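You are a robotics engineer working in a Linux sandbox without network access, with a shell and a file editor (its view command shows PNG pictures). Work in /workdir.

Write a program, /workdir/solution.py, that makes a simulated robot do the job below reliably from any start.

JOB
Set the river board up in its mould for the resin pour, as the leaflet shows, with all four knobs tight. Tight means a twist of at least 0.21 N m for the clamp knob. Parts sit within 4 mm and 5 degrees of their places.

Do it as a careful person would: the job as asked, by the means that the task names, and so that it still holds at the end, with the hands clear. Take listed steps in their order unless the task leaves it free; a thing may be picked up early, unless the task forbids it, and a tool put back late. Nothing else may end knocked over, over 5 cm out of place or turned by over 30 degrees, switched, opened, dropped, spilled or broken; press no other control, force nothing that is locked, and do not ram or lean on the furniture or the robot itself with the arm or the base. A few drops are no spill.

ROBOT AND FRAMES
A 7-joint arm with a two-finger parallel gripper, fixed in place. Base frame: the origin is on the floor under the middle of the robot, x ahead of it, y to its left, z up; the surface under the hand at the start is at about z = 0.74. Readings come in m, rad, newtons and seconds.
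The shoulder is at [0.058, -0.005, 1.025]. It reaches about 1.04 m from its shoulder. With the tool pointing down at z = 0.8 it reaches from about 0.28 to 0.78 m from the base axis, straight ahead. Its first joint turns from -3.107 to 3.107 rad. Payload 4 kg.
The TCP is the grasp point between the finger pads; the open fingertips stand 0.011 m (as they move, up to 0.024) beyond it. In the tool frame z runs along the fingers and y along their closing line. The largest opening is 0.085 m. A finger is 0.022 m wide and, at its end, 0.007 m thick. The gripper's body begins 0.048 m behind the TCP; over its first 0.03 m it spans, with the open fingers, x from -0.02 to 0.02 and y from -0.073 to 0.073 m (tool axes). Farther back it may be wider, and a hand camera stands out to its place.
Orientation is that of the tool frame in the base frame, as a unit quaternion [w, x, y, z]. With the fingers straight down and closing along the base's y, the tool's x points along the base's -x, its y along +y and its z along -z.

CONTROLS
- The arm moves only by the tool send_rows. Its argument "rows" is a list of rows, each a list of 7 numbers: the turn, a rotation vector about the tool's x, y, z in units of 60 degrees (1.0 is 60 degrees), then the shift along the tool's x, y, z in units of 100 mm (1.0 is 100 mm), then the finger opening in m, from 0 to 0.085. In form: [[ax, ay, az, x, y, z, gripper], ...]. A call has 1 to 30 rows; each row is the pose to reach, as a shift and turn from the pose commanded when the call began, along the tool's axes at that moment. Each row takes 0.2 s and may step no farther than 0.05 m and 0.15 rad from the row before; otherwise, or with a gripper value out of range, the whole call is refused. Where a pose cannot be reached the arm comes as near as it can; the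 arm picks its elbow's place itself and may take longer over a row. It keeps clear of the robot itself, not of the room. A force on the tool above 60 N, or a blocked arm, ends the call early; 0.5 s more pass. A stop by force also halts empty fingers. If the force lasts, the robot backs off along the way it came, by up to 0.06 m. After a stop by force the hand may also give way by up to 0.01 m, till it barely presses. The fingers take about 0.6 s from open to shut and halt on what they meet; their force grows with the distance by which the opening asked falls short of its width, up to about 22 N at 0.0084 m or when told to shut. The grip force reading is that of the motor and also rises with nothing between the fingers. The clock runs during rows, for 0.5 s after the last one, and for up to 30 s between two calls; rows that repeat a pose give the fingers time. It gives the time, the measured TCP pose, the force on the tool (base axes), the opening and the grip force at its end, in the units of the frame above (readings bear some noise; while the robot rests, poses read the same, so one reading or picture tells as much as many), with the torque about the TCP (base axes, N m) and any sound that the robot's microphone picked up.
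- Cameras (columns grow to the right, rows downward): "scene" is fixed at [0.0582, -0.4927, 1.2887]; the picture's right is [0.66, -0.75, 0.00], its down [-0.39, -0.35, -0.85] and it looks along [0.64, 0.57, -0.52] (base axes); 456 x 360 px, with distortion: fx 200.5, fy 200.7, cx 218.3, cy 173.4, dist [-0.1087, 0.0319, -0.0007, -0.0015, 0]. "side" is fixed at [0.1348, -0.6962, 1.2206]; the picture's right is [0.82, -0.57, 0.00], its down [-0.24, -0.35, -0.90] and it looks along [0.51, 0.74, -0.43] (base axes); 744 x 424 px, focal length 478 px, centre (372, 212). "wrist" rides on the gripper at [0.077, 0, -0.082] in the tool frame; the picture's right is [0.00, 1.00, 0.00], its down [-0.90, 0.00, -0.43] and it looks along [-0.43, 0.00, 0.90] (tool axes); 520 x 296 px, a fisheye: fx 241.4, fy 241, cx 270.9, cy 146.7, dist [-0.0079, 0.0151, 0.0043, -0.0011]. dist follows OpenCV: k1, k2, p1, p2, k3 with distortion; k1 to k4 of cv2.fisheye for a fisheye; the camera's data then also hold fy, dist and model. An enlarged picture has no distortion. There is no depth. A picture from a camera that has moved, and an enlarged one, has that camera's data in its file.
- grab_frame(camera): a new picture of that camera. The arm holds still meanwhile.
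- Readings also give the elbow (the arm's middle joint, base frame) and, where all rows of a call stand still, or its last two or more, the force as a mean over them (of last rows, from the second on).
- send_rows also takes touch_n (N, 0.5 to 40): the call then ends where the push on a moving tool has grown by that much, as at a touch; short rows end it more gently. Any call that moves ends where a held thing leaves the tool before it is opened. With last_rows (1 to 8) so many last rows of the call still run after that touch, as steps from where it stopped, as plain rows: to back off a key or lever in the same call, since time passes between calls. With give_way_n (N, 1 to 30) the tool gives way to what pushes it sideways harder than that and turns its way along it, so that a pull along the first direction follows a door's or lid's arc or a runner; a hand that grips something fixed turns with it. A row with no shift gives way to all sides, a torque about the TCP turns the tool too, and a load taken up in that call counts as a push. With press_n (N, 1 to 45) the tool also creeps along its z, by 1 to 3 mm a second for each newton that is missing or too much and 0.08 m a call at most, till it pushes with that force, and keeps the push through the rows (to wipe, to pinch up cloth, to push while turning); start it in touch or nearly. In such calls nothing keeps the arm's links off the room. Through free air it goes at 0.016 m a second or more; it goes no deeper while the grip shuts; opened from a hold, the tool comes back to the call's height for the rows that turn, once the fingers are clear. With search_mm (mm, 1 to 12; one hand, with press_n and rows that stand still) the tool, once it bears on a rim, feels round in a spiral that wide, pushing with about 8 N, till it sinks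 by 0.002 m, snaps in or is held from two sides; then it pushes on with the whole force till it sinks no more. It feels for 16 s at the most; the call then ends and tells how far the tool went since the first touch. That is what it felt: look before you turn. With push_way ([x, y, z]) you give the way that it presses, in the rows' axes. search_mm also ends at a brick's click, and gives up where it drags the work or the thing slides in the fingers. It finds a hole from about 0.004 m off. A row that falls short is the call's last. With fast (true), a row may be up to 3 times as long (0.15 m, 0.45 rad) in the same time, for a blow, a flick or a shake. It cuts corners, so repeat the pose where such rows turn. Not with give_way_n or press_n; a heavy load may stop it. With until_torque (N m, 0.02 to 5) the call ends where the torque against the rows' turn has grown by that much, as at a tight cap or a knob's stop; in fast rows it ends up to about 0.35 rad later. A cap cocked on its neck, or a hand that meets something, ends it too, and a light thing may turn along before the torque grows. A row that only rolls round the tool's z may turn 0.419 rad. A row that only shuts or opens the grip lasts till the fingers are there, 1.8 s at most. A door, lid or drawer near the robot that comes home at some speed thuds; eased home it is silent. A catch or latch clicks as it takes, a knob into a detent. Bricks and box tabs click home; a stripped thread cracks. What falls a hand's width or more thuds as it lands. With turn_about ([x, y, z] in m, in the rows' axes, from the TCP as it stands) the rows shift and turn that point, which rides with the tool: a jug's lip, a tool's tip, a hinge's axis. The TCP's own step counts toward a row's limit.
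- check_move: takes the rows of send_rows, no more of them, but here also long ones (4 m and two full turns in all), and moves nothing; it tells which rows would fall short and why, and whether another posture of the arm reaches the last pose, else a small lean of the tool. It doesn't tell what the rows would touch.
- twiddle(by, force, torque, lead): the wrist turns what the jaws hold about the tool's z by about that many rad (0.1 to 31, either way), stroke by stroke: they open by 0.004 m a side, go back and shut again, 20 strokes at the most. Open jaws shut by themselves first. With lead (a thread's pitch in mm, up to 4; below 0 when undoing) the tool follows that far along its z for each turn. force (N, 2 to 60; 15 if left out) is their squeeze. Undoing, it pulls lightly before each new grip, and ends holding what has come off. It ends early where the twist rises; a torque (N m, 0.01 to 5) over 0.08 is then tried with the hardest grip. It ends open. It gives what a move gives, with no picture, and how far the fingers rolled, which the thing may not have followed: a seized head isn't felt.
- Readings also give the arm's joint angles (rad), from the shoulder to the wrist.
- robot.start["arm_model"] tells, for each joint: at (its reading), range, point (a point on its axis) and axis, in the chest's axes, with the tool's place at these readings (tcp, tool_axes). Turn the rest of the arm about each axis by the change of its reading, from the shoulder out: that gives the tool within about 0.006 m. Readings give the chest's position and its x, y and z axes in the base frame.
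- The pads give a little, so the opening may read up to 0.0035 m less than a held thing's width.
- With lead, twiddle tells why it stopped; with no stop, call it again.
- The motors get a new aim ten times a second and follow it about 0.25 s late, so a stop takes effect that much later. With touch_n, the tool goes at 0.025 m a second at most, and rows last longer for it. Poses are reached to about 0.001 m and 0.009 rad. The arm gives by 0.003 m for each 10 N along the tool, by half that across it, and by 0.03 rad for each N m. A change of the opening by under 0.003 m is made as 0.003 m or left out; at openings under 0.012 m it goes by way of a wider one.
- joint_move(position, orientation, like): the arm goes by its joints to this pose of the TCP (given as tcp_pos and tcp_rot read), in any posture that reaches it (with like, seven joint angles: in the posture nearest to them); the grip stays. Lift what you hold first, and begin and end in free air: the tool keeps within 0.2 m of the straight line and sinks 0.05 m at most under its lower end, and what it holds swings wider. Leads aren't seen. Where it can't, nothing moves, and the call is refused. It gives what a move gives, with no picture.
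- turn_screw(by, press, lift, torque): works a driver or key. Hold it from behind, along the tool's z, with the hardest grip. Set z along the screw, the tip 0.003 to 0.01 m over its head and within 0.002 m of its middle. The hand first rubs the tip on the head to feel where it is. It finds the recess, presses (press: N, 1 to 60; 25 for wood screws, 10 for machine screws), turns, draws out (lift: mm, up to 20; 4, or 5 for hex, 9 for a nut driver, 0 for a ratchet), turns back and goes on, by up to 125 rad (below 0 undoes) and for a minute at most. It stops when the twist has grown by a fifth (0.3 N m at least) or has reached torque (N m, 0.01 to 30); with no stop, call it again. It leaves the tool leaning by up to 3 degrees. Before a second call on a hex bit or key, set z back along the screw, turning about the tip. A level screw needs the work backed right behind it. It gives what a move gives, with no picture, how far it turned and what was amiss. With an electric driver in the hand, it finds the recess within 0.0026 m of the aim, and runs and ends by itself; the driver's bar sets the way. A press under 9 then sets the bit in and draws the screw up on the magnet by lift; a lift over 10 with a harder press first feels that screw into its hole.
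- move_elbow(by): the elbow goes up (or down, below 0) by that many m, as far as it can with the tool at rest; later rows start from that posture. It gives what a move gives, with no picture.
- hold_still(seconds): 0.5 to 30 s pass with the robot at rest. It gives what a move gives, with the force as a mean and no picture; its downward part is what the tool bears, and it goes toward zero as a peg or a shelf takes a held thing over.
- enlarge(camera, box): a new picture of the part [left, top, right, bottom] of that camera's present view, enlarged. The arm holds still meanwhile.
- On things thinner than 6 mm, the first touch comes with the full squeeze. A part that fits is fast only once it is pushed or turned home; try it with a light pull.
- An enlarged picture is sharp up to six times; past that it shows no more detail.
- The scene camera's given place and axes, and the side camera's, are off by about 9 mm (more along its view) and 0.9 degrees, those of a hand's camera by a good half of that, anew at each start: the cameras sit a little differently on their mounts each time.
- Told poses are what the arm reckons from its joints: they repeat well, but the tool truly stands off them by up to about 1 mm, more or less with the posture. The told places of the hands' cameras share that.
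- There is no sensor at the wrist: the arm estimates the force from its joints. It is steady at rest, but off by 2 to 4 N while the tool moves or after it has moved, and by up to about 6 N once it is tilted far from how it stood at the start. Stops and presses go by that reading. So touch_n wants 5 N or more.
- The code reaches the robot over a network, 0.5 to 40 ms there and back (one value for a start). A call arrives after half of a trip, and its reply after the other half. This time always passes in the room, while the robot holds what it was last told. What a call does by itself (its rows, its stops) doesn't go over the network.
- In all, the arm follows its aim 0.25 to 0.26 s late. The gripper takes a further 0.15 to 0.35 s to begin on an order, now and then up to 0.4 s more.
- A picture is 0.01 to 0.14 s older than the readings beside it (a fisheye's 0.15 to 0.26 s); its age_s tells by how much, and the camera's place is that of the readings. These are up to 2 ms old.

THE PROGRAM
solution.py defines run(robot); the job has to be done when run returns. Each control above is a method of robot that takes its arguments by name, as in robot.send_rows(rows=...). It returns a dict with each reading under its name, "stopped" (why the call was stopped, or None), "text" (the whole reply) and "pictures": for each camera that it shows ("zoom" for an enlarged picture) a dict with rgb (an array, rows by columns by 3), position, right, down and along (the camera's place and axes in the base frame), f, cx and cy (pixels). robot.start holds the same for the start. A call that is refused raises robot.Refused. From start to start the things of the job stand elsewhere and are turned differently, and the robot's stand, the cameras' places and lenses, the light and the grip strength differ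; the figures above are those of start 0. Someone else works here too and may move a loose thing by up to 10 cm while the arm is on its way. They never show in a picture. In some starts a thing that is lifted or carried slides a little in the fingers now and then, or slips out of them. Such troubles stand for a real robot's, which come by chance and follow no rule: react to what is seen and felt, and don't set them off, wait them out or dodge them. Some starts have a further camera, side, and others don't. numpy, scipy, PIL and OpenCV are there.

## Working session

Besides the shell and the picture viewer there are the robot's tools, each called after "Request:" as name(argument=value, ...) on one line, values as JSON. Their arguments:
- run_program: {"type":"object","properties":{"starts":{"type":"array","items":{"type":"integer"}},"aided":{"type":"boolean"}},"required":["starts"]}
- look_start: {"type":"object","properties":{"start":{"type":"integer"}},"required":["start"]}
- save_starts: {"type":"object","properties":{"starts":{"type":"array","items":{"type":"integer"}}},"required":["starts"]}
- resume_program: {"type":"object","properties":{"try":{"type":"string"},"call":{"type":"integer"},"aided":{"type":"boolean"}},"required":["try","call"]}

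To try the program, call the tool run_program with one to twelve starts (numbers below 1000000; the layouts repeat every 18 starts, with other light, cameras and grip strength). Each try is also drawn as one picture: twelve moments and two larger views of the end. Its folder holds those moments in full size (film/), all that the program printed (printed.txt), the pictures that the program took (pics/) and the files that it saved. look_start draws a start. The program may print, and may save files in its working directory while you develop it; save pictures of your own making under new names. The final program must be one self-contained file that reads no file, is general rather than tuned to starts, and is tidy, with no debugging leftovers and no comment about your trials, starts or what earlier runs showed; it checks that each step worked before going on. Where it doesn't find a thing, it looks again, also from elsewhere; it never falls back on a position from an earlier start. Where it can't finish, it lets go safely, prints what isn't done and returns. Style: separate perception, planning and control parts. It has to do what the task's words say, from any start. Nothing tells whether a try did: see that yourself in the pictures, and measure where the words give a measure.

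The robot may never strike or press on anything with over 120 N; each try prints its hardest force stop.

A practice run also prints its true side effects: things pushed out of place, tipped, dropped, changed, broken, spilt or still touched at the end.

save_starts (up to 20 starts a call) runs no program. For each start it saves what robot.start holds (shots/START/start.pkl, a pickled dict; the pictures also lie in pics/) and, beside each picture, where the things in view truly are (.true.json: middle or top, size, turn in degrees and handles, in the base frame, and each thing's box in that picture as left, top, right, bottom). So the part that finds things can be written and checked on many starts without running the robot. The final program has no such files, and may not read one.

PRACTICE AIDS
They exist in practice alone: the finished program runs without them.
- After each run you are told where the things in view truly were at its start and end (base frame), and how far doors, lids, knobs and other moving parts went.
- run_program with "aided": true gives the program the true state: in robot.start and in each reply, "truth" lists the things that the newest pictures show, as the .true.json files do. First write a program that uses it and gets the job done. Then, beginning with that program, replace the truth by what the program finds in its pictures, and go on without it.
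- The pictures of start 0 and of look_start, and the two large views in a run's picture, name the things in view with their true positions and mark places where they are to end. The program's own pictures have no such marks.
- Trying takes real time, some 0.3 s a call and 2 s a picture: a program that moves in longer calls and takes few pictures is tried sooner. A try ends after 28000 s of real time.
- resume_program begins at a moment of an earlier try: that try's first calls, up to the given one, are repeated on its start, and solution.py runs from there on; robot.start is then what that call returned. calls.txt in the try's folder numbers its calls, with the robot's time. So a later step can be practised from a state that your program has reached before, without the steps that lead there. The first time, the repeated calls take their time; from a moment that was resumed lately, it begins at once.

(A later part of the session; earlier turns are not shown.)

```bash
cd /workdir && cat src/6_control.py
```

```text
# ======================================================================================
# Control
# ======================================================================================

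FAR_BOX, NEAR_BOX, FINGER_BOX = [140, 0, 400, 190], [110, 0, 430, 230], [130, 60, 410, 296]
SURVEY = ((-35, 0.47, 10), (-42, 0.66, 18), (-12, 0.66, 18), (18, 0.66, 18), (48, 0.66, 18), (45, 0.47, 10),
          (5, 0.47, 10))             # the camera's bearing, its distance from the robot and the tool's lean
SURVEY_HEIGHT = 0.45
HOVER = 0.083                        # how high above the base plate a part is looked at before it goes in
KNOB_GRIP = 0.0185                   # the TCP's height over the middle of a knob that is being turned
TIGHT_TWIST, FIRM_TWIST = 0.21, 0.3  # N m: what counts as tight, and what the knobs are turned to


class Setback(Exception):
    """A step didn't go as planned."""


def line(start, end, step=0.045):
    """The poses of a straight move, in rows of that length."""
    distance, angle = apart(start, end)
    count = int(max(distance / step, angle / 0.12) - 1e-6) + 1
    return [blend(start, end, (i + 1) / count) for i in range(count)]


class Arm:
    """The robot's controls in terms of poses. aim is the pose that was last commanded."""

    def __init__(self, robot):
        self.robot, self.opening, self.offsets = robot, MAX_OPENING, []
        self.read(robot.start)
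        self.aim = self.tool

    def read(self, reply):
        self.tool = pose(Rotation.from_quat(np.roll(reply["tcp_rot"], -1)).as_matrix(), reply["tcp_pos"])
        self.joints, self.width = np.array(reply["joint angles"]), reply["width"]
        self.force = np.array(reply["contact_force"])
        return reply

    @property
    def is_flipped(self):
        """Whether the wrist has come to bend the other way than the planner reckons."""
        return self.joints[5] < 0

    def send(self, rows, **options):
        """Goes through poses that are a row apart. False if the arm was stopped or fell short."""
        for first in range(0, len(rows), 20):
            start, batch = self.aim, rows[first:first + 20]
            steps = [inverse(start) @ frame for frame in batch]
            numbers = [[*rotation_vector(step) / (60 * DEG), *step[:3, 3] * 10, self.opening] for step in steps]
            reply = self.read(self.robot.send_rows(rows=np.array(numbers).tolist(), **options))
            self.aim = batch[-1]
            off, turned = apart(self.aim, self.tool)
            if reply["stopped"] or off > 4 * MM or turned > 0.03:
                self.aim = self.tool
                if turned < 0.02:
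                    way = unit(batch[-1][:3, 3] - start[:3, 3])
                    near = start[:3, 3] + way * ((self.tool[:3, 3] - start[:3, 3]) @ way)
                    if np.linalg.norm(near - self.tool[:3, 3]) < 3 * MM:
                        self.aim = pose(batch[-1][:3, :3], near)
                return False
        return True

    def follow(self, path):
        """Goes along closely spaced poses in rows as long as are allowed."""
        rows = [self.aim]
        for frame, after in zip(path, path[1:] + [None]):
            if after is None or len(line(rows[-1], after)) > 1:
                rows += line(rows[-1], frame)
        return self.send(rows[1:])

    def go(self, end, step=0.045, **options):
        return self.send(line(self.aim, end, step), **options)

    def go_exactly(self, end):
        """Goes to a pose and takes out what it can of the error that the readings show."""
        if self.send(line(self.aim, end, 0.02) + [end]):
            off = np.abs(end[:3, 3] - self.tool[:3, 3]).max()
            if off > 0.8 * MM or np.abs(rotation_vector(inverse(self.tool) @ end)).max() > 0.007:
                self.aim = blend(end, self.tool, 0.6)
                self.send([end] * 2)

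    def jump(self, end, posture):
        """Goes to a pose by the joints, which also puts the arm in that posture, if the robot can do that."""
        orientation = np.roll(Rotation.from_matrix(end[:3, :3]).as_quat(), 1)
        with contextlib.suppress(self.robot.Refused):
            self.read(self.robot.joint_move(position=end[:3, 3].tolist(), orientation=orientation.tolist(),
                                            like=posture.tolist()))
            self.aim = end if apart(end, self.tool)[0] < 2 * MM else self.tool

    def raise_elbow(self):
        """The elbow drifts sideways from move to move; this brings it back up."""
        if abs(self.joints[2]) > 0.6:
            self.read(self.robot.move_elbow(by=0.2))

    def feel_in(self, force, reach):
        """Presses straight down and feels round for the way in."""
        self.send([self.aim] * 2, press_n=force, search_mm=reach, push_way=(-Z @ self.aim[:3, :3]).tolist())
        self.aim = self.tool

    def grip(self, opening):
        self.opening = opening
        self.send([self.aim])

    def twiddle(self, angle, torque, lead=0):
        """Turns what is between the fingers clockwise, and leaves them open. True if it met that torque."""
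        reply = self.read(self.robot.twiddle(by=angle, force=22, torque=torque, **({"lead": lead} if lead else {})))
        self.aim, self.opening = self.tool, self.width
        return "torque asked" in (reply["stopped"] or "")

    def picture(self, box):
        """A picture of the hand camera with the tool's pose. The camera's told pose gives that with
        less noise than the readings do, but for a fixed offset."""
        self.read(self.robot.hold_still(seconds=0.6))
        picture = self.robot.enlarge(camera="wrist", box=box)["pictures"]["zoom"]
        told = frame_of([picture[name] for name in ("right", "down", "along")], picture["position"])
        tool = told @ inverse(TOLD_MOUNT)
        self.offsets.append(carry(inverse(tool), self.tool[:3, 3]))
        return {**picture, "tool": tool @ shift(np.mean(self.offsets, 0))}


class Worker:
    """Looks at things, takes them and sets them down. held is the thing in the hand, in the tool's frame."""

    def __init__(self, robot):
        self.arm, self.scene = Arm(robot), Scene()
        self.planner, self.sight = Planner(robot.start, self.scene), self.scene.sight
        self.gains, self.held = None, None

    # Moving about

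    def bodies(self):
        return hand(max(self.arm.width, self.arm.opening)) + ([self.held] if self.held else [])

    def check_hold(self):
        if self.held and self.arm.width < 4 * MM:
            raise Setback(f"the {self.held.kind.name} slipped out of the fingers")

    def lift(self, height):
        self.arm.go(self.planner.arm.within_reach(shift(height * Z) @ self.arm.aim), touch_n=15)

    def unwind(self):
        """Lifts the hand high and brings the arm, which may have flipped its wrist, into the rest posture."""
        arm, kinematics = self.arm, self.planner.arm
        rest = kinematics.rest(arm.aim)
        self.lift(max((kinematics.stretch(rest) - kinematics.stretch(arm.aim))[2], 0.05))
        first, last = arm.joints, kinematics.solve(rest)[0]
        postures = np.linspace(first, last, int(np.abs(last - first)[:6].max() / 0.7) + 2)[1:]
        frames = [kinematics.forward(joints)[0] for joints in postures]
        obstacles = self.planner.obstacles()
        if all(obstacles.clearance(self.bodies(), frame, 0.05) >= 0.05 for frame in frames):
            for frame, joints in zip(frames, postures):
                arm.jump(frame, joints)

    def travel(self, end):
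        """Goes to a pose; failing that, it tries from higher up and then from the rest posture."""
        arm, planner, obstacles = self.arm, self.planner, self.planner.obstacles()
        if not self.held:
            arm.raise_elbow()
        for attempt in range(3):
            if attempt == 2 or arm.is_flipped:
                self.unwind()
            elif attempt:
                self.lift(0.05)
            trip = arm.aim, arm.joints[6], end, self.bodies(), obstacles
            path = planner.route(*trip) or planner.detour(*trip)
            arrived = path and arm.follow(path)
            self.check_hold()
            if arrived and (attempt or not arm.is_flipped):
                return
        raise Setback("the arm couldn't get there")

    # Looking

    def view(self, box=NEAR_BOX):
        return View(self.arm.picture(box), self.arm.width, self.gains)

    def look_at(self, target, distance, sides=(0,), heading=0, slant=10):
        """Views of a place from above, shifted sideways by each of sides."""
        tools = self.planner.viewpoints(target, distance, sides, heading, slant, self.bodies())
        if tools is None:
            raise Setback("there is no way to look at that place")
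        views = []
        for tool in tools:
            self.travel(tool)
            views.append(self.view(FAR_BOX))
        return views

    def survey(self, turn=0):
        """Views of the whole table, taken from a ring of places that is turned by that many degrees."""
        pictures = []
        for bearing, distance, lean in SURVEY:
            ahead = spin((bearing + turn) * DEG * Z, self.planner.arm.shoulder * (1, 1, 0))
            tool = (ahead @ shift((distance, 0, TABLE_HEIGHT + SURVEY_HEIGHT)) @ DOWN @ spin(lean * DEG * Y)
                    @ shift(-TOLD_MOUNT[:3, 3]))
            self.travel(tool)
            pictures.append(self.arm.picture(FAR_BOX))
        self.gains = white_balance(pictures)
        return [View(picture, self.arm.width, self.gains) for picture in pictures]

    def explore(self):
        """Finds the base, calibrates the camera on it, and finds everything else."""
        scene = self.scene
        self.unwind()
        for turn in (0, 10, -10):
            views = self.survey(turn)
            scene.base, self.sight.mount = None, TOLD_MOUNT
            scene.search_fixtures(views)
            if scene.base:
                base_view, = self.look_at(scene.base.position, 0.33)
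                ahead = unit(self.arm.aim[:3, 0] * (1, 1, 0))
                self.travel(shift(scene.base.position + 0.07 * ahead + 0.12 * Z) @ align(X, ahead) @ DOWN)
                scene.base = self.sight.calibrate(scene.base, base_view, self.view(FINGER_BOX))
                if scene.base.quality > DOUBTFUL:
                    break
        else:
            raise Setback("the mould's base wasn't found")
        if scene.base.pose[:2, 1].sum() < 0:
            scene.base.pose = scene.base.pose @ HALF_TURN["z"]
        scene.search_fixtures(views)
        return views

    def inspect(self, thing, heading=0):
        """Measures a loose part from close by, and its neighbours with it."""
        distance, slant = 0.2 + 0.75 * thing.shape.radius, 36 if thing.is_on_end else 10
        views = self.look_at(thing.position, distance, (-0.04, 0.04), heading, slant)
        self.scene.review(views, thing)
        return views

    def look_at_mould(self, heading=0):
        return self.look_at(self.scene.base.position + 0.03 * Z, 0.29, (-0.04, 0.04), heading)

    # Handling

    def pick(self, thing, pickup, views):
        arm, back = self.arm, shift(-STANDOFF * Z)
        arm.grip(pickup.opening)
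        self.travel(thing.pose @ pickup.tool @ back)
        view, others = self.view(), self.scene.things(thing)
        doubt = (1.5 * MM, 1.5 * MM, 0.7 * MM, 0.005, 0.005, 0.01)
        close = self.sight.refine(thing.kind, thing.pose, [view], others, doubt)
        if close.quality < PLAUSIBLE or apart(close.pose, thing.pose)[0] > 4 * MM:
            raise Setback(f"the {thing.kind.name} isn't where it was")
        thing.pose = self.sight.refine(thing.kind, close.pose, views + [view], others, doubt).pose
        tool = thing.pose @ pickup.tool
        arm.go(tool @ shift(-(pickup.grasp.bite + 0.008) * Z), 0.02)
        if not arm.go(tool, 0.004, touch_n=8) and apart(arm.tool, tool)[0] > 3 * MM:
            raise Setback(f"the fingers met something on their way to the {thing.kind.name}")
        arm.grip(0)
        if abs(arm.width + 1.5 * MM - pickup.grasp.width) > 5 * MM:
            raise Setback(f"the fingers didn't close on the {thing.kind.name}")
        self.scene.loose.remove(thing)
        miss = inverse(arm.tool) @ tool          # the pads take out all of it but for what lies in their plane
        miss = spin(rotation_vector(miss) * Y, miss[:3, 3] * (1, 0, 1))
        self.held = Thing(thing.shape, miss @ inverse(pickup.grasp.tool), thing.kind)
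        bottom = thing.bottom
        rise = max(self.planner.obstacles().top_near(thing, 4 * MM), self.sight.table + 0.035, bottom) + 0.025 - bottom
        arm.go(self.planner.arm.within_reach(shift(rise * Z) @ arm.aim), 0.012)
        self.check_hold()

    def drag(self, thing, plan):
        """Slides a thing along with the shut fingers pressing on its top."""
        arm = self.arm
        arm.grip(0)
        self.travel(shift(STANDOFF * Z) @ plan.tool)
        arm.go(shift(8 * MM * Z) @ plan.tool, 0.02)
        arm.go(shift(-6 * MM * Z) @ plan.tool, 2 * MM, touch_n=6)
        arm.send([arm.aim] * 2 + line(arm.aim, shift(plan.stroke) @ arm.aim, 7 * MM), press_n=8)
        thing.pose = shift((arm.tool - plan.tool)[:3, 3] * (1, 1, 0)) @ thing.pose
        arm.aim = arm.tool
        self.lift(STANDOFF)

    def measure_held(self, view):
        held = self.sight.in_hand(self.held, view)
        self.check_hold()
        if held.quality > PLAUSIBLE:
            self.held = held

    def tool_for(self, goal):
        """The tool's pose that brings the held thing to a goal, or to its like that needs the least turn."""
        kind, now = self.held.kind, self.arm.aim @ self.held.pose
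        if kind.is_round and abs(goal[2, 2]) > 0.9:
            goal = pose(align(now[:3, 2], np.sign(now[2, 2]) * Z)[:3, :3] @ now[:3, :3], goal[:3, 3])
        return goal @ inverse(self.held.pose)

    def lower(self, tool, entry):
        """Feels its way down to a pose, slowly where the part enters and where it lands.
        Returns how far above that pose it was stopped."""
        heights = [entry + 4 * MM, entry - 4 * MM, 3 * MM, -6 * MM] if entry > 8 * MM else [entry + 4 * MM, -6 * MM]
        marks = [shift(height * Z) @ tool for height in heights]
        self.arm.go_exactly(marks[0])
        self.check_hold()
        rows = [row for start, end, step in zip(marks, marks[1:], (2 * MM, 5 * MM, 2 * MM))
                for row in line(start, end, step)]
        self.arm.send(rows, touch_n=10)
        self.check_hold()
        return self.arm.tool[2, 3] - tool[2, 3]

    def release(self, opening):
        """Lets go and backs off. Returns the thing as it was left."""
        thing, self.held = self.held.moved(self.arm.tool), None
        self.arm.grip(opening)
        self.arm.go(self.arm.aim @ shift(-STANDOFF * Z), 0.015)
        return thing

    def set_down(self, goal, opening):
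        """Leaves the held thing at a free place."""
        self.travel(shift(0.03 * Z) @ goal @ inverse(self.held.pose))
        self.measure_held(self.view())
        self.lower(self.tool_for(goal), 4 * MM)
        thing = self.release(opening)
        self.scene.loose.append(thing)
        return thing

    def put_aside(self):
        """Sets the held thing down at a free place, the way up that it is."""
        thing = self.held.moved(self.arm.aim)
        spare = self.planner.spare_place(thing, inverse(self.held.pose), self.arm.width)
        if spare is None:
            raise Setback(f"there is no free place for the {thing.kind.name}")
        self.set_down(*spare)

    def let_go(self):
        """Lowers the held thing onto whatever is under it and leaves it there."""
        bottom = self.held.moved(self.arm.aim).bottom
        self.arm.go(shift((self.sight.table - bottom - 5 * MM) * Z) @ self.arm.aim, 5 * MM, touch_n=8)
        self.scene.loose.append(self.release(min(self.arm.width + 0.01, MAX_OPENING)))

    def insert(self, slot, transfer):
        """Brings the held part into its slot, up to where its stroke begins."""
        scene, seat = self.scene, 2.5 * MM
        like = inverse(scene.entry(slot)) @ transfer.goal
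        for _ in range(4):
            goal = scene.entry(slot) @ like
            tool, hover = goal @ inverse(self.held.pose), shift(hover_height(slot) * Z)
            side = np.copysign(1, tool[:3, 1] @ (scene.base.position - goal[:3, 3])) * tool[:3, 1]
            self.travel(self.planner.arm.within_reach(shift(0.03 * side + 0.012 * Z) @ hover @ tool))
            view = self.view()
            self.measure_held(view)
            scene.measure_guides(slot, [view], [self.held.moved(view.tool)])
            tool = self.tool_for(scene.entry(slot) @ like)
            if not self.planner.allows(tool, self.arm.width):
                raise Setback(f"the {slot.kind.name} has shifted too far in the fingers")
            self.arm.go(self.planner.arm.within_reach(hover @ tool))
            if self.lower(tool, slot.entry) > seat:
                self.arm.feel_in(10, 3)
                self.measure_held(self.view())
            if self.held.moved(self.arm.tool).top - Body(slot.kind.shape, goal).top < max(seat, min(slot.entry / 3, 0.01)):
                return
            self.arm.go(shift((hover @ tool - self.arm.aim)[2, 3] * Z) @ self.arm.aim, 0.012)
        raise Setback(f"the {slot.kind.name} didn't go in")

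    def push_home(self, slot, slab):
        """Pushes a slab against its wall with the shut fingers in its middle notch."""
        side = np.sign(slot.stroke[1])
        floor = (PALE_NOTCH_FLOORS if slab.kind is PALE_SLAB else DARK_NOTCH_FLOORS)[1]
        notch = levelled(slab.pose) @ shift((0, side * (SLAB_BACK - floor - 15) * MM, 3 * MM + fingertip(0)))
        tool = min((notch @ spin(yaw * DEG * Z) @ DOWN for yaw in (90, -90)),
                   key=lambda tool: abs(self.planner.arm.solve(tool)[0][6]))
        self.arm.grip(0)
        self.travel(shift(0.04 * Z) @ tool)
        self.arm.go_exactly(shift(0.012 * Z) @ tool)
        if self.arm.go(tool, 2 * MM, touch_n=8):
            way = side * self.scene.base.pose[:3, 1]
            gap = (self.scene.goal(slot)[:3, 3] - slab.position) @ way
            self.arm.go(shift((gap + 6.5 * MM) * way) @ tool, 2 * MM, touch_n=8)
            self.arm.go(shift(-3 * MM * way) @ self.arm.aim)
        self.arm.go(shift(0.05 * Z) @ self.arm.aim)

    def screw_down(self, slot, knob):
        """Runs a knob that sits on its stud down the thread and tightens it. True if it then
        holds against the twist that counts as tight."""
        arm, kinematics, place = self.arm, self.planner.arm, self.scene.goal(slot)[:3, 3]
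        lean = kinematics.lean_to_reach(shift(place + (KNOB_GRIP + THREAD_LENGTH * MM) * Z) @ DOWN)
        options = [shift(place) @ lean @ spin(yaw * DEG * Z, KNOB_GRIP * Z) @ DOWN for yaw in range(0, 360, 30)]
        seated = min(options, key=lambda tool: abs(kinematics.solve(tool)[0][6]))
        start = shift(np.clip(knob.position[2] - place[2], 0, THREAD_LENGTH * MM) * Z) @ seated
        arm.grip(knob.shape.size[0] + 0.012)
        self.travel(kinematics.within_reach(shift(0.03 * Z) @ start))
        arm.go_exactly(start)
        for _ in range(6):
            turns = ((arm.tool[2, 3] - seated[2, 3]) / MM + 3) / THREAD_PITCH
            if turns < 0.2 or arm.twiddle(min(turns * 2 * np.pi, 31), FIRM_TWIST, THREAD_PITCH):
                break
        arm.twiddle(1.2, 1.3 * FIRM_TWIST)
        tight = arm.twiddle(1, 1.1 * TIGHT_TWIST)
        arm.go(kinematics.within_reach(shift(STANDOFF * Z) @ arm.aim), 0.015)
        return tight


def hover_height(slot):
    """How far above where it is set down a part passes over the studs."""
    return HOVER - Body(slot.kind.shape, slot.pose).bottom
```

```bash
cd /workdir && cat src/7_job.py; cat dev/hook.py
```

```text
# ======================================================================================
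# Job
# ======================================================================================

TRIES_PER_SLOT, SURVEYS_PER_SLOT = 14, 15
HEADINGS = (0, 60, -60)              # how the hand is turned for a first look, and for further ones


class Job:
    """Fills the mould's slots in the leaflet's order."""

    def __init__(self, robot):
        self.worker = Worker(robot)
        self.scene, self.planner, self.arm = self.worker.scene, self.worker.planner, self.worker.arm
        self.setbacks = (Setback, robot.Refused)
        self.surveys, self.is_tight = 0, False

    def begin(self):
        self.scene.search_parts(self.worker.explore())

    def look_around(self, slot):
        """Looks for a part anew, each time from other places: all over the table, and then on the mould."""
        worker, scene = self.worker, self.scene
        self.surveys += 1
        if self.surveys % 3 == 0:
            scene.readmit()
        views = worker.survey((-1) ** self.surveys * 4 * (self.surveys % 5))
        scene.review(views)
        scene.search_parts(views)
        if not scene.loose_of(slot.kind):
            views = worker.look_at_mould(HEADINGS[self.surveys % 3])
            part = scene.find_at(slot, views)
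            if scene.shortfall(slot, part) is None:
                scene.search_near(scene.base.position, slot.kind, views)
            else:
                scene.loose.append(part)

    def choose(self, slot):
        """A loose part for a slot, as measured from close by, and the views that show it.
        One that lies on the mould is in the way, so it goes first."""
        scene = self.scene
        for _ in range(6):
            if not scene.loose_of(slot.kind):
                self.look_around(slot)
                continue
            part = max(scene.loose_of(slot.kind), key=lambda thing: (
                thing.quality + 0.3 * upward(thing)[2] - 0.2 * thing.setbacks + scene.is_on_mould(thing)))
            if scene.shortfall(slot, part) is not None:
                return part, []
            with self.blaming(part, is_doubtful=True):
                views = self.worker.inspect(part, HEADINGS[part.setbacks % 3])
            if part in scene.loose:
                return part, views
            scene.reject(part)
        raise Setback(f"no {slot.kind.name} was found")

    @contextlib.contextmanager
    def blaming(self, part, is_doubtful):
        """Counts a setback against a find; a doubtful one is given up after three of them."""
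        try:
            yield
        except Setback:
            part.setbacks += 1
            if is_doubtful and part.setbacks >= 3:
                self.scene.reject(part)
            raise

    def plan_for(self, slot, part):
        """The next thing to do with a part: bring it to its slot, set it down more handily, or drag it free."""
        planner, up = self.planner, upward(part)
        goals, ups = [self.scene.entry(slot) @ turn for turn in slot.kind.same], (*next_rests(up), up)
        plan = ((part.setbacks % 3 == 2 and planner.drag(part, ups))
                or (up[2] > 0 and planner.transfer(part, goals, 30 * DEG, hover_height(slot)))
                or planner.staging(part, ups) or planner.drag(part, ups))
        if not plan:
            raise Setback(f"there is no way to take the {part.kind.name}")
        return plan

    def bring(self, slot):
        """Brings a part into the slot, in as many moves as that needs. Returns the part as it was left."""
        worker, scene = self.worker, self.scene
        part, views = self.choose(slot)
        for _ in range(8):
            if scene.shortfall(slot, part) is not None:
                scene.loose.remove(part)
                return part
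            with self.blaming(part, is_doubtful=part.quality < GOOD):
                plan = self.plan_for(slot, part)
                if isinstance(plan, Drag):
                    worker.drag(part, plan)
                    part.setbacks = 0
                else:
                    worker.pick(part, plan.pickup, views)
            if worker.held and plan.is_final:
                worker.insert(slot, plan)
                return worker.release(plan.opening)
            if worker.held:
                part = worker.set_down(plan.goal, plan.opening)
            views = worker.inspect(part)
            if part not in scene.loose:
                part, views = self.choose(slot)
        raise Setback(f"the {slot.kind.name} couldn't be turned the right way up")

    def fill(self, slot):
        """Brings a part to its slot, pushes or screws it home if it needs that, and checks it."""
        worker, scene = self.worker, self.scene
        part = self.bring(slot)
        is_there, is_fast = True, slot.kind is not KNOB
        for heading in HEADINGS:
            if is_there and slot.kind is KNOB:
                is_fast = worker.screw_down(slot, part)
            elif is_there and slot.kind in SLABS:
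                worker.push_home(slot, part)
            views = worker.look_at_mould(heading)
            scene.measure_guides(slot, views, [part])
            part = scene.find_at(slot, views)
            if is_fast and scene.is_home(slot, part):
                scene.claim(slot, part)
                return scene.audit(views)
            is_there = scene.shortfall(slot, part) is not None
            if not is_there and part.quality > GOOD:
                break
        scene.search_near(part.position, slot.kind, views)
        raise Setback(f"the {slot.kind.name} doesn't sit fast in its place")

    def retighten(self):
        """Goes round the knobs once more, as tightening one may ease another."""
        for slot in STEPS["knobs"]:
            if not any(self.worker.screw_down(slot, self.scene.placed[slot]) for _ in range(3)):
                raise Setback("a knob doesn't stay tight")
        self.is_tight = True

    def recover(self):
        """Empties the hand and gets it clear; looks for a part that has slipped out of it, and at what
        that may have shifted."""
        worker, arm, scene = self.worker, self.arm, self.scene
        if worker.held and arm.width > 4 * MM:
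            worker.put_aside()
        elif worker.held:
            lost, worker.held = worker.held.moved(arm.tool), None
            worker.lift(STANDOFF)
            arm.grip(MAX_OPENING)
            place = lost.position * (1, 1, 0) + scene.base.position * Z
            scene.search_near(place, lost.kind, worker.look_at(place, 0.33, (-0.05, 0.05)))
        else:
            if self.planner.obstacles().clearance(worker.bodies(), arm.aim, 0.02) < 0.02:
                arm.grip(min(arm.width + 0.01, MAX_OPENING))
                arm.go(arm.aim @ shift(-STANDOFF * Z), 0.015)
            return
        scene.audit(worker.look_at_mould())

    def empty_slots(self):
        return [slot for slot in itertools.chain(*STEPS.values()) if slot not in self.scene.placed]

    def assemble(self):
        """Works on the first empty slot until none is left. False if one of them keeps failing."""
        tries, is_troubled = collections.Counter(), False
        while self.empty_slots():
            tries[self.empty_slots()[0]] += 1
            if max(tries.values()) > TRIES_PER_SLOT or self.surveys > SURVEYS_PER_SLOT:
                return False
            try:
                if is_troubled:
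                    self.recover()
                self.fill(self.empty_slots()[0])
                self.surveys, is_troubled = 0, False
            except self.setbacks as setback:
                print(f"Setback: {setback}.")
                is_troubled = True
        return True

    def undone(self):
        """What is left to do, in words."""
        counts = {name: sum(slot not in self.scene.placed for slot in slots) for name, slots in STEPS.items()}
        return ([f"placing {count} of the {name}" for name, count in counts.items() if count]
                + ["tightening all four knobs"] * (not self.is_tight))

    def finish(self):
        """Lets go of what is still held and lifts the hand clear."""
        worker = self.worker
        if worker.held and self.arm.width > 4 * MM:
            worker.let_go()
        worker.held = None
        worker.lift(0.08)

    def do(self):
        try:
            self.begin()
            if self.assemble():
                self.retighten()
        except self.setbacks as setback:
            print(f"Setback: {setback}.")
        self.finish()
        print("Not done: " + "; ".join(self.undone()) if self.undone() else "The board is set up and its knobs are tight.")


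def run(robot):
    Job(robot).do()
import pickle as _pk, time as _tm, traceback as _tb, builtins as _bi
import warnings; warnings.simplefilter('ignore'); np.set_printoptions(precision=3, suppress=True, linewidth=250)
_real_run = run
_D = dict(pics=[], clock=0, n=0, depth=0, truth=None)
def _v(T):
    return '(%.1f %.1f %.1f | %s)' % (*(T[:3, 3] * 1000), ' '.join('%.1f' % a for a in Rotation.from_matrix(T[:3, :3]).as_euler('ZYX', degrees=True)))
def _s(a):
    if type(a) is Body: return 'body'
    if isinstance(a, Thing): return f'{a.kind.name}{_v(a.pose)}q{a.quality:.2f}'
    if isinstance(a, np.ndarray): return _v(a) if a.shape == (4, 4) else str(a)
    if isinstance(a, Slot): return f'slot {a.kind.name}{(a.pose[:2,3]*1000).round()}'
    if isinstance(a, Kind): return a.name
    if isinstance(a, View): return f'v{getattr(a,"n","?")}'
    if isinstance(a, Pickup): return f'pickup[{_v(a.tool)} w{a.grasp.width*1000:.1f} b{a.grasp.bite*1000:.0f} o{a.opening*1000:.1f} c{a.cost:.2f}]'
    if isinstance(a, Drag): return f'drag[{_v(a.tool)} {(a.stroke*1000).round()}]'
    if isinstance(a, Transfer): return f'transfer[{_s(a.pickup)} goal{_v(a.goal)} o{a.opening*1000:.1f} c{a.cost:.2f}]'
    if isinstance(a, (list, tuple)): return '[' + ' '.join(_s(x) for x in a[:8]) + ']'
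    if isinstance(a, float): return '%.4f' % a
    return str(a)[:200]
def _log(*a):
    print(f'{_D["n"]:4d} {_D["clock"]:6.1f}', ' ' * _D['depth'], *a, file=_D['f'], flush=True)
def _wrap(cls, name, enter=False):
    f = getattr(cls, name)
    def g(self, *a, **k):
        t = _tm.process_time()
        if enter: _log('>', name, _s(a), k or '')
        _D['depth'] += 1
        try: r = f(self, *a, **k)
        except Setback as e:
            _D['depth'] -= 1; _log('!', name, e); raise
        _D['depth'] -= 1
        if (not enter or name in ('lower',)) and not (name == 'check_slot' and _D['n'] < 30 and r.quality < 0.3): _log('<', name, '' if enter or name in ('in_hand', 'calibrate') else _s(a[0]), '->', _s(r), '%.1fs' % (_tm.process_time() - t) if _tm.process_time() - t > 1 else '')
        return r
    setattr(cls, name, g)
class _Spy:
    def __init__(s, robot): s._r = robot; s.start = robot.start; s.Refused = robot.Refused
    def __getattr__(s, name):
        def f(**k):
            _D['n'] += 1
            r = getattr(s._r, name)(**k)
            _D['clock'] = r.get('clock', _D['clock']); _D['truth'] = r.get('truth', _D['truth'])
            if name not in ('hold_still', 'enlarge', 'check_move'):
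                T = pose(Rotation.from_quat(np.roll(r['tcp_rot'], -1)).as_matrix(), r['tcp_pos'])
                _log('.', name, len(k.get('rows', [])), {a: b for a, b in k.items() if a not in ('rows', 'position', 'orientation', 'like', 'push_way')} or '', _v(T), 'w%.1f' % (r['width'] * 1000), 'F', np.round(r['contact_force'], 1), 'q', np.round(r['joint angles'], 1)[[2, 3, 5, 6]], (r['stopped'] or '').replace('the force on the tool changed by as much as was asked; the commanded pose now lies on the row\'s line, as far along as the tool got', 'TOUCH'), r['text'].replace('\n', ' | ') if name == 'twiddle' or 'search_mm' in k or 'sound' in r['text'].lower() or 'heard' in r['text'].lower() else '')
            return r
        return f
_ap = Arm.picture
def _picture(self, box):
    p = _ap(self, box); p['n'] = _D['n']; _snap(p); return p
Arm.picture = _picture
def _snap(r):
    w = _D['job'].worker; sc = w.scene; p = dict(r)
    p['rgb'] = cv2.imencode('.png', p['rgb'][..., ::-1])[1]
    st = lambda t, tag: (tag, t.kind.name, t.pose.copy(), t.quality, float(t.shape.size[1]))
    _pk.dump(dict(start=_D.pop('start', None), n=_D['n'], pic=p, width=w.arm.width, gains=w.gains, mount=w.sight.mount, table=w.sight.table, top=w.sight.top, truth=r.get('truth'), joints=w.arm.joints,
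                  things=[st(t, 'loose' if t in sc.loose else 'placed' if t in sc.placed.values() else 'fix') for t in sc.things()] + ([st(w.held, 'held')] if w.held else [])), _D['p']); _D['p'].flush()
_vi = View.__init__
def _vinit(self, picture, *a): _vi(self, picture, *a); self.n = picture.get('n')
View.__init__ = _vinit
for _c, _ns in ((Worker, 'unwind explore survey inspect look_at_mould pick drag insert set_down put_aside let_go lower push_home screw_down release'), (Job, 'fill recover retighten')):
    for _n in _ns.split(): _wrap(_c, _n, True)
for _c, _ns in ((Sight, 'calibrate in_hand search'), (Scene, 'find_at'), (Planner, 'transfer staging drag')):
    for _n in _ns.split(): _wrap(_c, _n)
_mh = Worker.measure_held
def _measure_held(self, view):
    before = self.held.pose; _mh(self, view); d = self.held.pose @ inverse(before)
    _log('moved', *((self.held.position - before[:3, 3]) * 1000).round(1), *np.degrees(rotation_vector(d)).round(1), '%.2f' % self.held.quality)
Worker.measure_held = _measure_held
_rv = Scene.review
def _review(self, views, wanted=None):
    before = list(self.loose); t = _tm.process_time(); _rv(self, views, wanted)
    _log('review', _s(views), _s(wanted), 'gone', _s([b for b in before if b not in self.loose]), '%.1fs' % (_tm.process_time() - t))
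Scene.review = _review
def run(robot):
    _D['f'] = open('log.txt', 'w'); _D['p'] = open('log.pkl', 'wb'); t0 = _tm.time()
    _D['start'] = {k: robot.start[k] for k in ('arm_model', 'chest axes', 'chest position')}
    _ji = Job.__init__
    def ji(self, r): _D['job'] = self; _ji(self, r)
    Job.__init__ = ji
    try: _real_run(_Spy(robot))
    except Exception: _log(_tb.format_exc()); print(_tb.format_exc()[-700:])
    print('placed', len(_D['job'].scene.placed), 'clock %.0f real %.0f cpu %.0f' % (_D['clock'], _tm.time() - t0, _tm.process_time()))
```

```bash
cd /workdir && ls runs | tail -30; cat dev/lx.sh; bash dev/lx.sh 028_start1003 120 260 '' 230 | grep -v send_rows | head -70
```

```text
021_start49
021_start52
023_start12
024_start12
025_start12
026_start36
027_start25
027_start30
027_start31
027_start37
027_start43
027_start48
027_start49
027_start50
027_start54
027_start63
027_start67
027_start70
028_start1001
028_start1002
028_start1003
028_start1004
028_start1006
028_start1009
028_start1010
028_start1012
028_start1013
028_start1016
028_start48
028_start63
#!/bin/bash
# lx.sh RUN from to [pattern] [width] : log lines without plain moves
awk -v a=$2 -v b=$3 '$1>=a && $1<=b' runs/$1/log.txt | grep -E "${4:-.}" | sed -E 's/^ *([0-9]+) +[0-9.]+ +/\1 /; s/ +/ /g; s/send_rows/rows/; s/pickup\[/[/g' | cut -c1-${5:-200}
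121 . rows 2 (345.6 -266.1 1066.2 | -37.2 -35.9 -179.8) w50.3 F [-0.5 -1.7 -0.4] q [ 0.7 2.2 0.6 -0.2] 
123 review [v120 v123] long wall(480.5 -319.9 890.3 | 153.7 89.9 -26.2)q0.77 gone [] 1.3s
123 < staging long wall(480.5 -319.9 890.3 | 153.7 89.9 -26.2)q0.77 -> transfer[[(-22.5 0.0 22.5 | 0.0 -45.0 180.0) w18.0 b24 o40.0 c3.96] goal(780.0 -200.0 760.0 | 60.0 0.0 0.0) o28.0 c5.23] 
123 > pick [long wall(480.5 -319.9 890.3 | 153.7 89.9 -26.2)q0.77 [(-22.5 0.0 22.5 | 0.0 -45.0 180.0) w18.0 b24 o40.0 c3.96] [v120 v123]] 
124 . rows 1 (345.8 -265.9 1065.8 | -37.2 -35.8 179.9) w40.6 F [-0.4 -1.8 -0.7] q [ 0.7 2.2 0.6 -0.2] 
125 . move_elbow 0 {'by': 0.2} (346.1 -266.8 1066.1 | -37.4 -35.9 180.0) w40.6 F [ 0.5 -1.6 -1.1] q [ 0.5 2.2 0.6 -0. ] 
126 . rows 20 (361.5 -255.8 1010.0 | -143.2 33.4 -157.4) w40.6 F [-0.5 -1.8 0.3] q [ 0.9 2.2 0.9 -0.7] 
127 . rows 5 (424.9 -319.9 947.9 | -180.0 44.8 179.8) w40.6 F [ 0.5 -1.4 0.3] q [ 0.8 2.1 1.1 -0.9] 
130 . rows 1 (438.0 -320.7 934.1 | -179.2 44.9 -179.9) w40.6 F [-0.4 -2. 0.2] q [ 0.8 2.1 1.1 -0.8] 
131 . rows 8 {'touch_n': 8} (460.6 -320.5 911.7 | -179.2 44.9 -179.9) w40.6 F [-0.4 -1.7 -0.3] q [ 0.8 2.1 1.1 -0.8] 
132 . rows 1 (460.5 -320.5 911.9 | -179.2 44.9 -179.9) w17.9 F [-0.4 -1.7 0. ] q [ 0.8 2.1 1.1 -0.8] 
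133 . rows 5 (460.0 -321.1 973.3 | -179.1 44.8 -179.6) w17.9 F [-1.6 -2.9 2.9] q [ 0.8 2. 1.1 -1. ] 
133 > set_down [(780.0 -200.0 760.0 | 60.0 0.0 0.0) 0.0280] 
134 . rows 20 (633.0 -337.2 910.3 | -79.3 15.0 -131.9) w17.9 F [-0.2 -1.2 -1.7] q [0.6 1.4 1.3 0.2] 
135 . rows 20 (743.4 -277.7 848.3 | -5.3 -34.8 -143.7) w17.9 F [ 0.5 -0.1 -1.1] q [0.5 0.7 1.5 1.2] 
136 . rows 12 (770.9 -218.7 810.8 | 59.7 -45.1 180.0) w17.9 F [-0.1 0.6 -0.5] q [0.4 0.3 1.6 1.8] 
138 < in_hand -> long wall(1.0 0.0 29.9 | 0.2 -45.0 -180.0)q0.31 1.5s
138 moved 0.0 0.0 0.0 0.0 0.0 0.0 0.00
138 > lower [(769.1 -218.9 780.3 | 60.0 -45.0 180.0) 0.0040] 
139 . rows 3 (771.4 -219.0 788.7 | 60.3 -45.3 179.8) w17.9 F [-0.3 0.1 -0.8] q [0.4 0.3 1.6 1.8] 
140 . rows 2 (769.9 -219.0 788.5 | 60.4 -44.9 179.8) w17.9 F [-0.2 0.7 -0.7] q [0.4 0.3 1.5 1.8] 
141 . rows 7 {'touch_n': 10} (770.4 -219.0 782.5 | 60.2 -45.5 179.9) w17.9 F [0.4 0.6 1.1] q [0.4 0.3 1.5 1.8] stopped in row 7: TOUCH 
141 < lower -> 0.0022 
141 > release [0.0280] 
142 . rows 1 (769.8 -218.5 782.1 | 60.1 -45.0 -179.9) w28.5 F [0.5 0.4 0.9] q [0.4 0.3 1.5 1.8] 
143 . rows 4 (751.1 -248.8 817.1 | 60.0 -45.0 -179.9) w28.5 F [-0.1 0.9 0.2] q [0.4 0.3 1.6 1.8] 
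143 > inspect [long wall(781.4 -200.0 762.3 | 60.1 -0.4 -0.1)q0.00] 
144 . rows 17 (736.2 -146.2 980.4 | -15.5 -11.9 179.8) w28.5 F [-0.8 -1.7 0. ] q [0.9 0.8 1.4 0.3] 
147 . move_elbow 0 {'by': 0.2} (736.5 -145.7 980.7 | -15.3 -11.8 179.7) w28.5 F [-0.5 -1.1 0.2] q [0.2 0.8 1.3 0. ] 
148 . rows 2 (715.7 -222.8 980.7 | -15.3 -11.8 179.7) w28.5 F [-0.6 -0.3 -0.6] q [0.2 0.8 1.3 0.1] 
150 < search long wall -> [long wall(810.5 -146.4 760.7 | 60.0 -0.0 0.1)q0.88] 
150 review [v146 v150] long wall(780.9 -197.6 760.3 | -120.0 0.0 -0.1)q0.31 gone [long wall(780.9 -197.6 760.3 | -120.0 0.0 -0.1)q0.31] 1.5s
150 > inspect [long wall(810.5 -146.4 760.7 | 60.0 -0.0 0.1)q0.88 0] 
151 . rows 4 (761.7 -96.6 979.3 | -11.2 -11.9 -180.0) w28.5 F [-1.3 0. 0.6] q [ 0.2 0.7 1.4 -0. ] 
154 . rows 2 (746.8 -174.5 978.8 | -11.1 -11.9 180.0) w28.5 F [ 0.6 -0.6 -0.8] q [0.2 0.7 1.4 0.1] 
156 review [v153 v156] long wall(810.3 -146.7 760.8 | 59.9 -0.0 0.1)q0.88 gone [] 0.7s
156 < transfer long wall(810.3 -146.7 760.8 | 59.9 -0.0 0.1)q0.88 -> transfer[[(-20.0 1.2 19.2 | 0.0 0.0 174.0) w18.0 b25 o40.0 c1.74] goal(517.3 232.0 780.0 | 90.6 -0.0 0.0) o28.0 c1.76] 
156 > pick [long wall(810.3 -146.7 760.8 | 59.9 -0.0 0.1)q0.88 [(-20.0 1.2 19.2 | 0.0 0.0 174.0) w18.0 b25 o40.0 c1.74] [v153 v156]] 
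157 . rows 1 (746.9 -174.5 979.0 | -11.1 -11.9 180.0) w40.6 F [ 0.5 -0.6 -0.8] q [0.2 0.7 1.4 0.1] 
158 . rows 12 (795.4 -159.9 829.7 | 60.1 0.2 174.0) w40.6 F [-0.9 0. -0.2] q [0. 0.2 1.5 1.3] 
161 . rows 1 (797.0 -161.5 814.2 | 59.9 0.3 174.1) w40.6 F [-1.8 -1.3 -0.3] q [0. 0.2 1.5 1.3] 
162 . rows 9 {'touch_n': 8} (799.6 -163.0 780.5 | 59.9 0.3 174.1) w40.6 F [-0.3 0. -0.2] q [0. 0.2 1.4 1.3] 
163 . rows 1 (799.5 -163.1 780.5 | 59.9 0.3 174.1) w17.9 F [-1. 0.1 -0.2] q [0. 0.2 1.4 1.3] 
164 . rows 5 (795.5 -162.0 838.7 | 60.0 0.3 174.1) w17.9 F [-0.6 -1. -3.3] q [0. 0.1 1.6 1.3] 
164 > insert [slot long wall[ 0. 79.] transfer[[(-20.0 1.2 19.2 | 0.0 0.0 174.0) w18.0 b25 o40.0 c1.74] goal(517.3 232.0 780.0 | 90.6 -0.0 0.0) o28.0 c1.76]] 
165 . rows 20 (533.5 82.8 1026.9 | 36.1 0.4 180.0) w17.9 F [-0.4 -1.3 -2.1] q [-0. 1.4 1.3 0.4] 
166 . rows 13 (489.2 212.7 893.6 | 90.6 0.3 -180.0) w17.9 F [-0.6 -1.5 -1.7] q [-0.2 1.6 1. 1. ] 
168 < in_hand -> long wall(19.4 -0.2 19.1 | -0.1 0.3 180.0)q0.92 
168 moved -0.4 -0.2 0.0 -0.0 0.1 -0.1 0.92
169 . rows 1 (520.2 213.1 881.9 | 90.6 0.2 -179.9) w17.9 F [-0.4 0.7 -1.8] q [-0.2 1.5 1. 1. ] 
169 > lower [(518.4 212.9 799.2 | 90.6 0.3 -180.0) 0.0710] 
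170 . rows 2 (519.4 213.8 873.9 | 90.6 0.3 -180.0) w17.9 F [-0.2 -0.1 -2.1] q [-0.2 1.5 1. 1. ] 
171 . rows 2 (519.4 213.7 874.1 | 90.6 0.3 -180.0) w17.9 F [-0.1 -0.1 -2.1] q [-0.2 1.5 1. 1. ] 
172 . rows 20 {'touch_n': 10} (518.4 212.6 855.2 | 90.5 0.2 -179.9) w17.9 F [-2.3 -0.5 0.4] q [-0.2 1.6 0.9 1. ] stopped in row 9: TOUCH 
172 < lower -> 0.0560 
173 . rows 2 {'press_n': 10, 'search_mm': 3} (517.7 212.4 799.2 | 91.0 1.7 179.6) w17.9 F [-1.3 0.3 -0.1] q [-0.2 1.6 0.8 0.9] stopped in row 2: it sank and bears again, or is held from two sides; the commanded pose is now the mea
175 < in_hand -> long wall(19.3 0.2 18.0 | 0.1 0.8 -180.0)q0.86 
175 moved -0.1 0.3 -1.1 0.0 0.5 0.2 0.86
175 > release [0.0280] 
176 . rows 1 (517.8 212.4 799.2 | 91.0 1.7 179.6) w28.5 F [-1. 0. 0.1] q [-0.2 1.6 0.8 0.9] 
177 . rows 4 (518.1 213.8 849.1 | 91.0 1.5 179.6) w28.5 F [-0.3 0. 0.3] q [-0.2 1.6 0.9 1. ] 
177 > look_at_mould [0] 
178 . rows 12 (368.3 233.9 984.1 | 32.0 -12.0 -179.9) w28.5 F [-0.1 -0.1 0.2] q [-0.1 2. 0.8 -0.1] 
181 . rows 2 (411.0 165.8 984.3 | 32.1 -11.9 -179.8) w28.5 F [-1.4 -1.2 0.5] q [0. 2. 0.8 0.2] 
183 < find_at slot long wall[ 0. 79.] -> long wall(517.2 231.7 781.2 | 90.9 -0.0 -0.0)q0.80 
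183 > fill [slot long wall[ 0. -79.]] 
183 > inspect [long wall(433.1 712.4 749.8 | -0.9 -0.0 90.0)q0.66 0] 
184 . rows 16 (370.4 678.6 968.5 | 63.0 -12.2 179.7) w28.5 F [ 0. -0.1 0.3] q [-0.1 0.3 1.5 -0.1] 
187 . rows 3 (442.1 641.8 969.3 | 62.8 -12.2 -179.9) w28.5 F [0.4 0.6 0. ] q [-0.1 0.3 1.5 0.1] 
189 review [v186 v189] long wall(433.2 712.4 749.6 | 179.1 -0.0 -90.0)q0.80 gone [] 0.4s
```

```bash
cd /workdir && grep -h "< staging" runs/02[5-8]_*/log.txt | grep -o "^.*-> transfer.pickup.*" | sed -E 's/.*staging ([a-z ]+)\(.*w([0-9.]+) b([0-9]+) o([0-9.]+) c([0-9.]+)\] goal.*c([0-9.]+)\].*/\5 \6 b\3 w\2 \1/' | sort -n | awk '{printf "%s; ", $0} END {print ""}' | fold -w 220
```

```text
0.40 5.04 b14 w40.0 long wall; 2.45 6.94 b20 w23.7 pad; 2.52 7.11 b20 w23.7 pad; 2.61 3.40 b13 w29.0 knob; 3.79 4.24 b19 w20.2 key; 3.79 5.17 b20 w23.7 pad; 3.79 5.59 b20 w23.7 pad; 3.80 4.96 b18 w29.1 knob; 3.80 5.03 b1
8 w29.1 knob; 3.80 5.06 b18 w29.1 knob; 3.90 4.64 b31 w18.0 long wall; 3.90 4.99 b31 w18.0 long wall; 3.92 5.01 b31 w18.0 long wall; 3.94 4.46 b38 w12.0 short wall; 3.96 4.46 b26 w24.4 key; 3.96 5.23 b24 w18.0 long wall;
 3.97 5.09 b31 w18.0 long wall; 4.01 5.34 b18 w29.1 knob; 4.04 4.91 b15 w23.7 pad; 4.04 4.95 b15 w23.7 pad; 4.04 5.08 b15 w23.7 pad; 4.04 5.10 b15 w23.7 pad; 4.22 5.03 b15 w23.7 pad; 4.23 5.06 b15 w23.7 pad; 4.23 5.17 b1
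5 w23.7 pad; 4.24 4.62 b24 w18.0 long wall; 4.25 5.37 b16 w29.0 knob; 4.28 5.40 b16 w29.0 knob; 4.29 5.41 b16 w29.0 knob; 4.34 5.44 b24 w18.0 long wall; 4.40 5.57 b16 w29.0 knob; 4.47 5.51 b16 w29.0 knob; 4.51 8.66 b14 w
40.0 long wall; 4.54 5.67 b16 w29.0 knob; 4.59 8.72 b14 w40.0 long wall; 4.83 9.64 b19 w15.6 bar; 4.88 7.36 b13 w21.4 bar; 4.93 9.49 b15 w30.0 key; 5.00 9.74 b15 w30.0 key; 5.04 6.10 b15 w23.6 pad; 5.28 6.31 b11 w28.7 kn
ob; 5.42 6.34 b15 w23.6 pad; 5.48 6.53 b9 w27.3 knob; 5.79 10.02 b7 w40.0 long wall; 6.58 10.87 b7 w40.0 short wall; 6.98 11.12 b7 w40.0 long wall; 7.77 12.05 b8 w40.0 long wall; 7.81 12.09 b8 w40.0 long wall; 7.96 12.25
 b8 w40.0 long wall; 8.14 12.20 b18 w40.0 long wall; 8.26 12.43 b7 w40.0 long wall; 8.43 12.60 b7 w40.0 long wall; 9.74 14.08 b10 w40.0 long wall; 10.57 16.26 b8 w40.0 short wall; 
```

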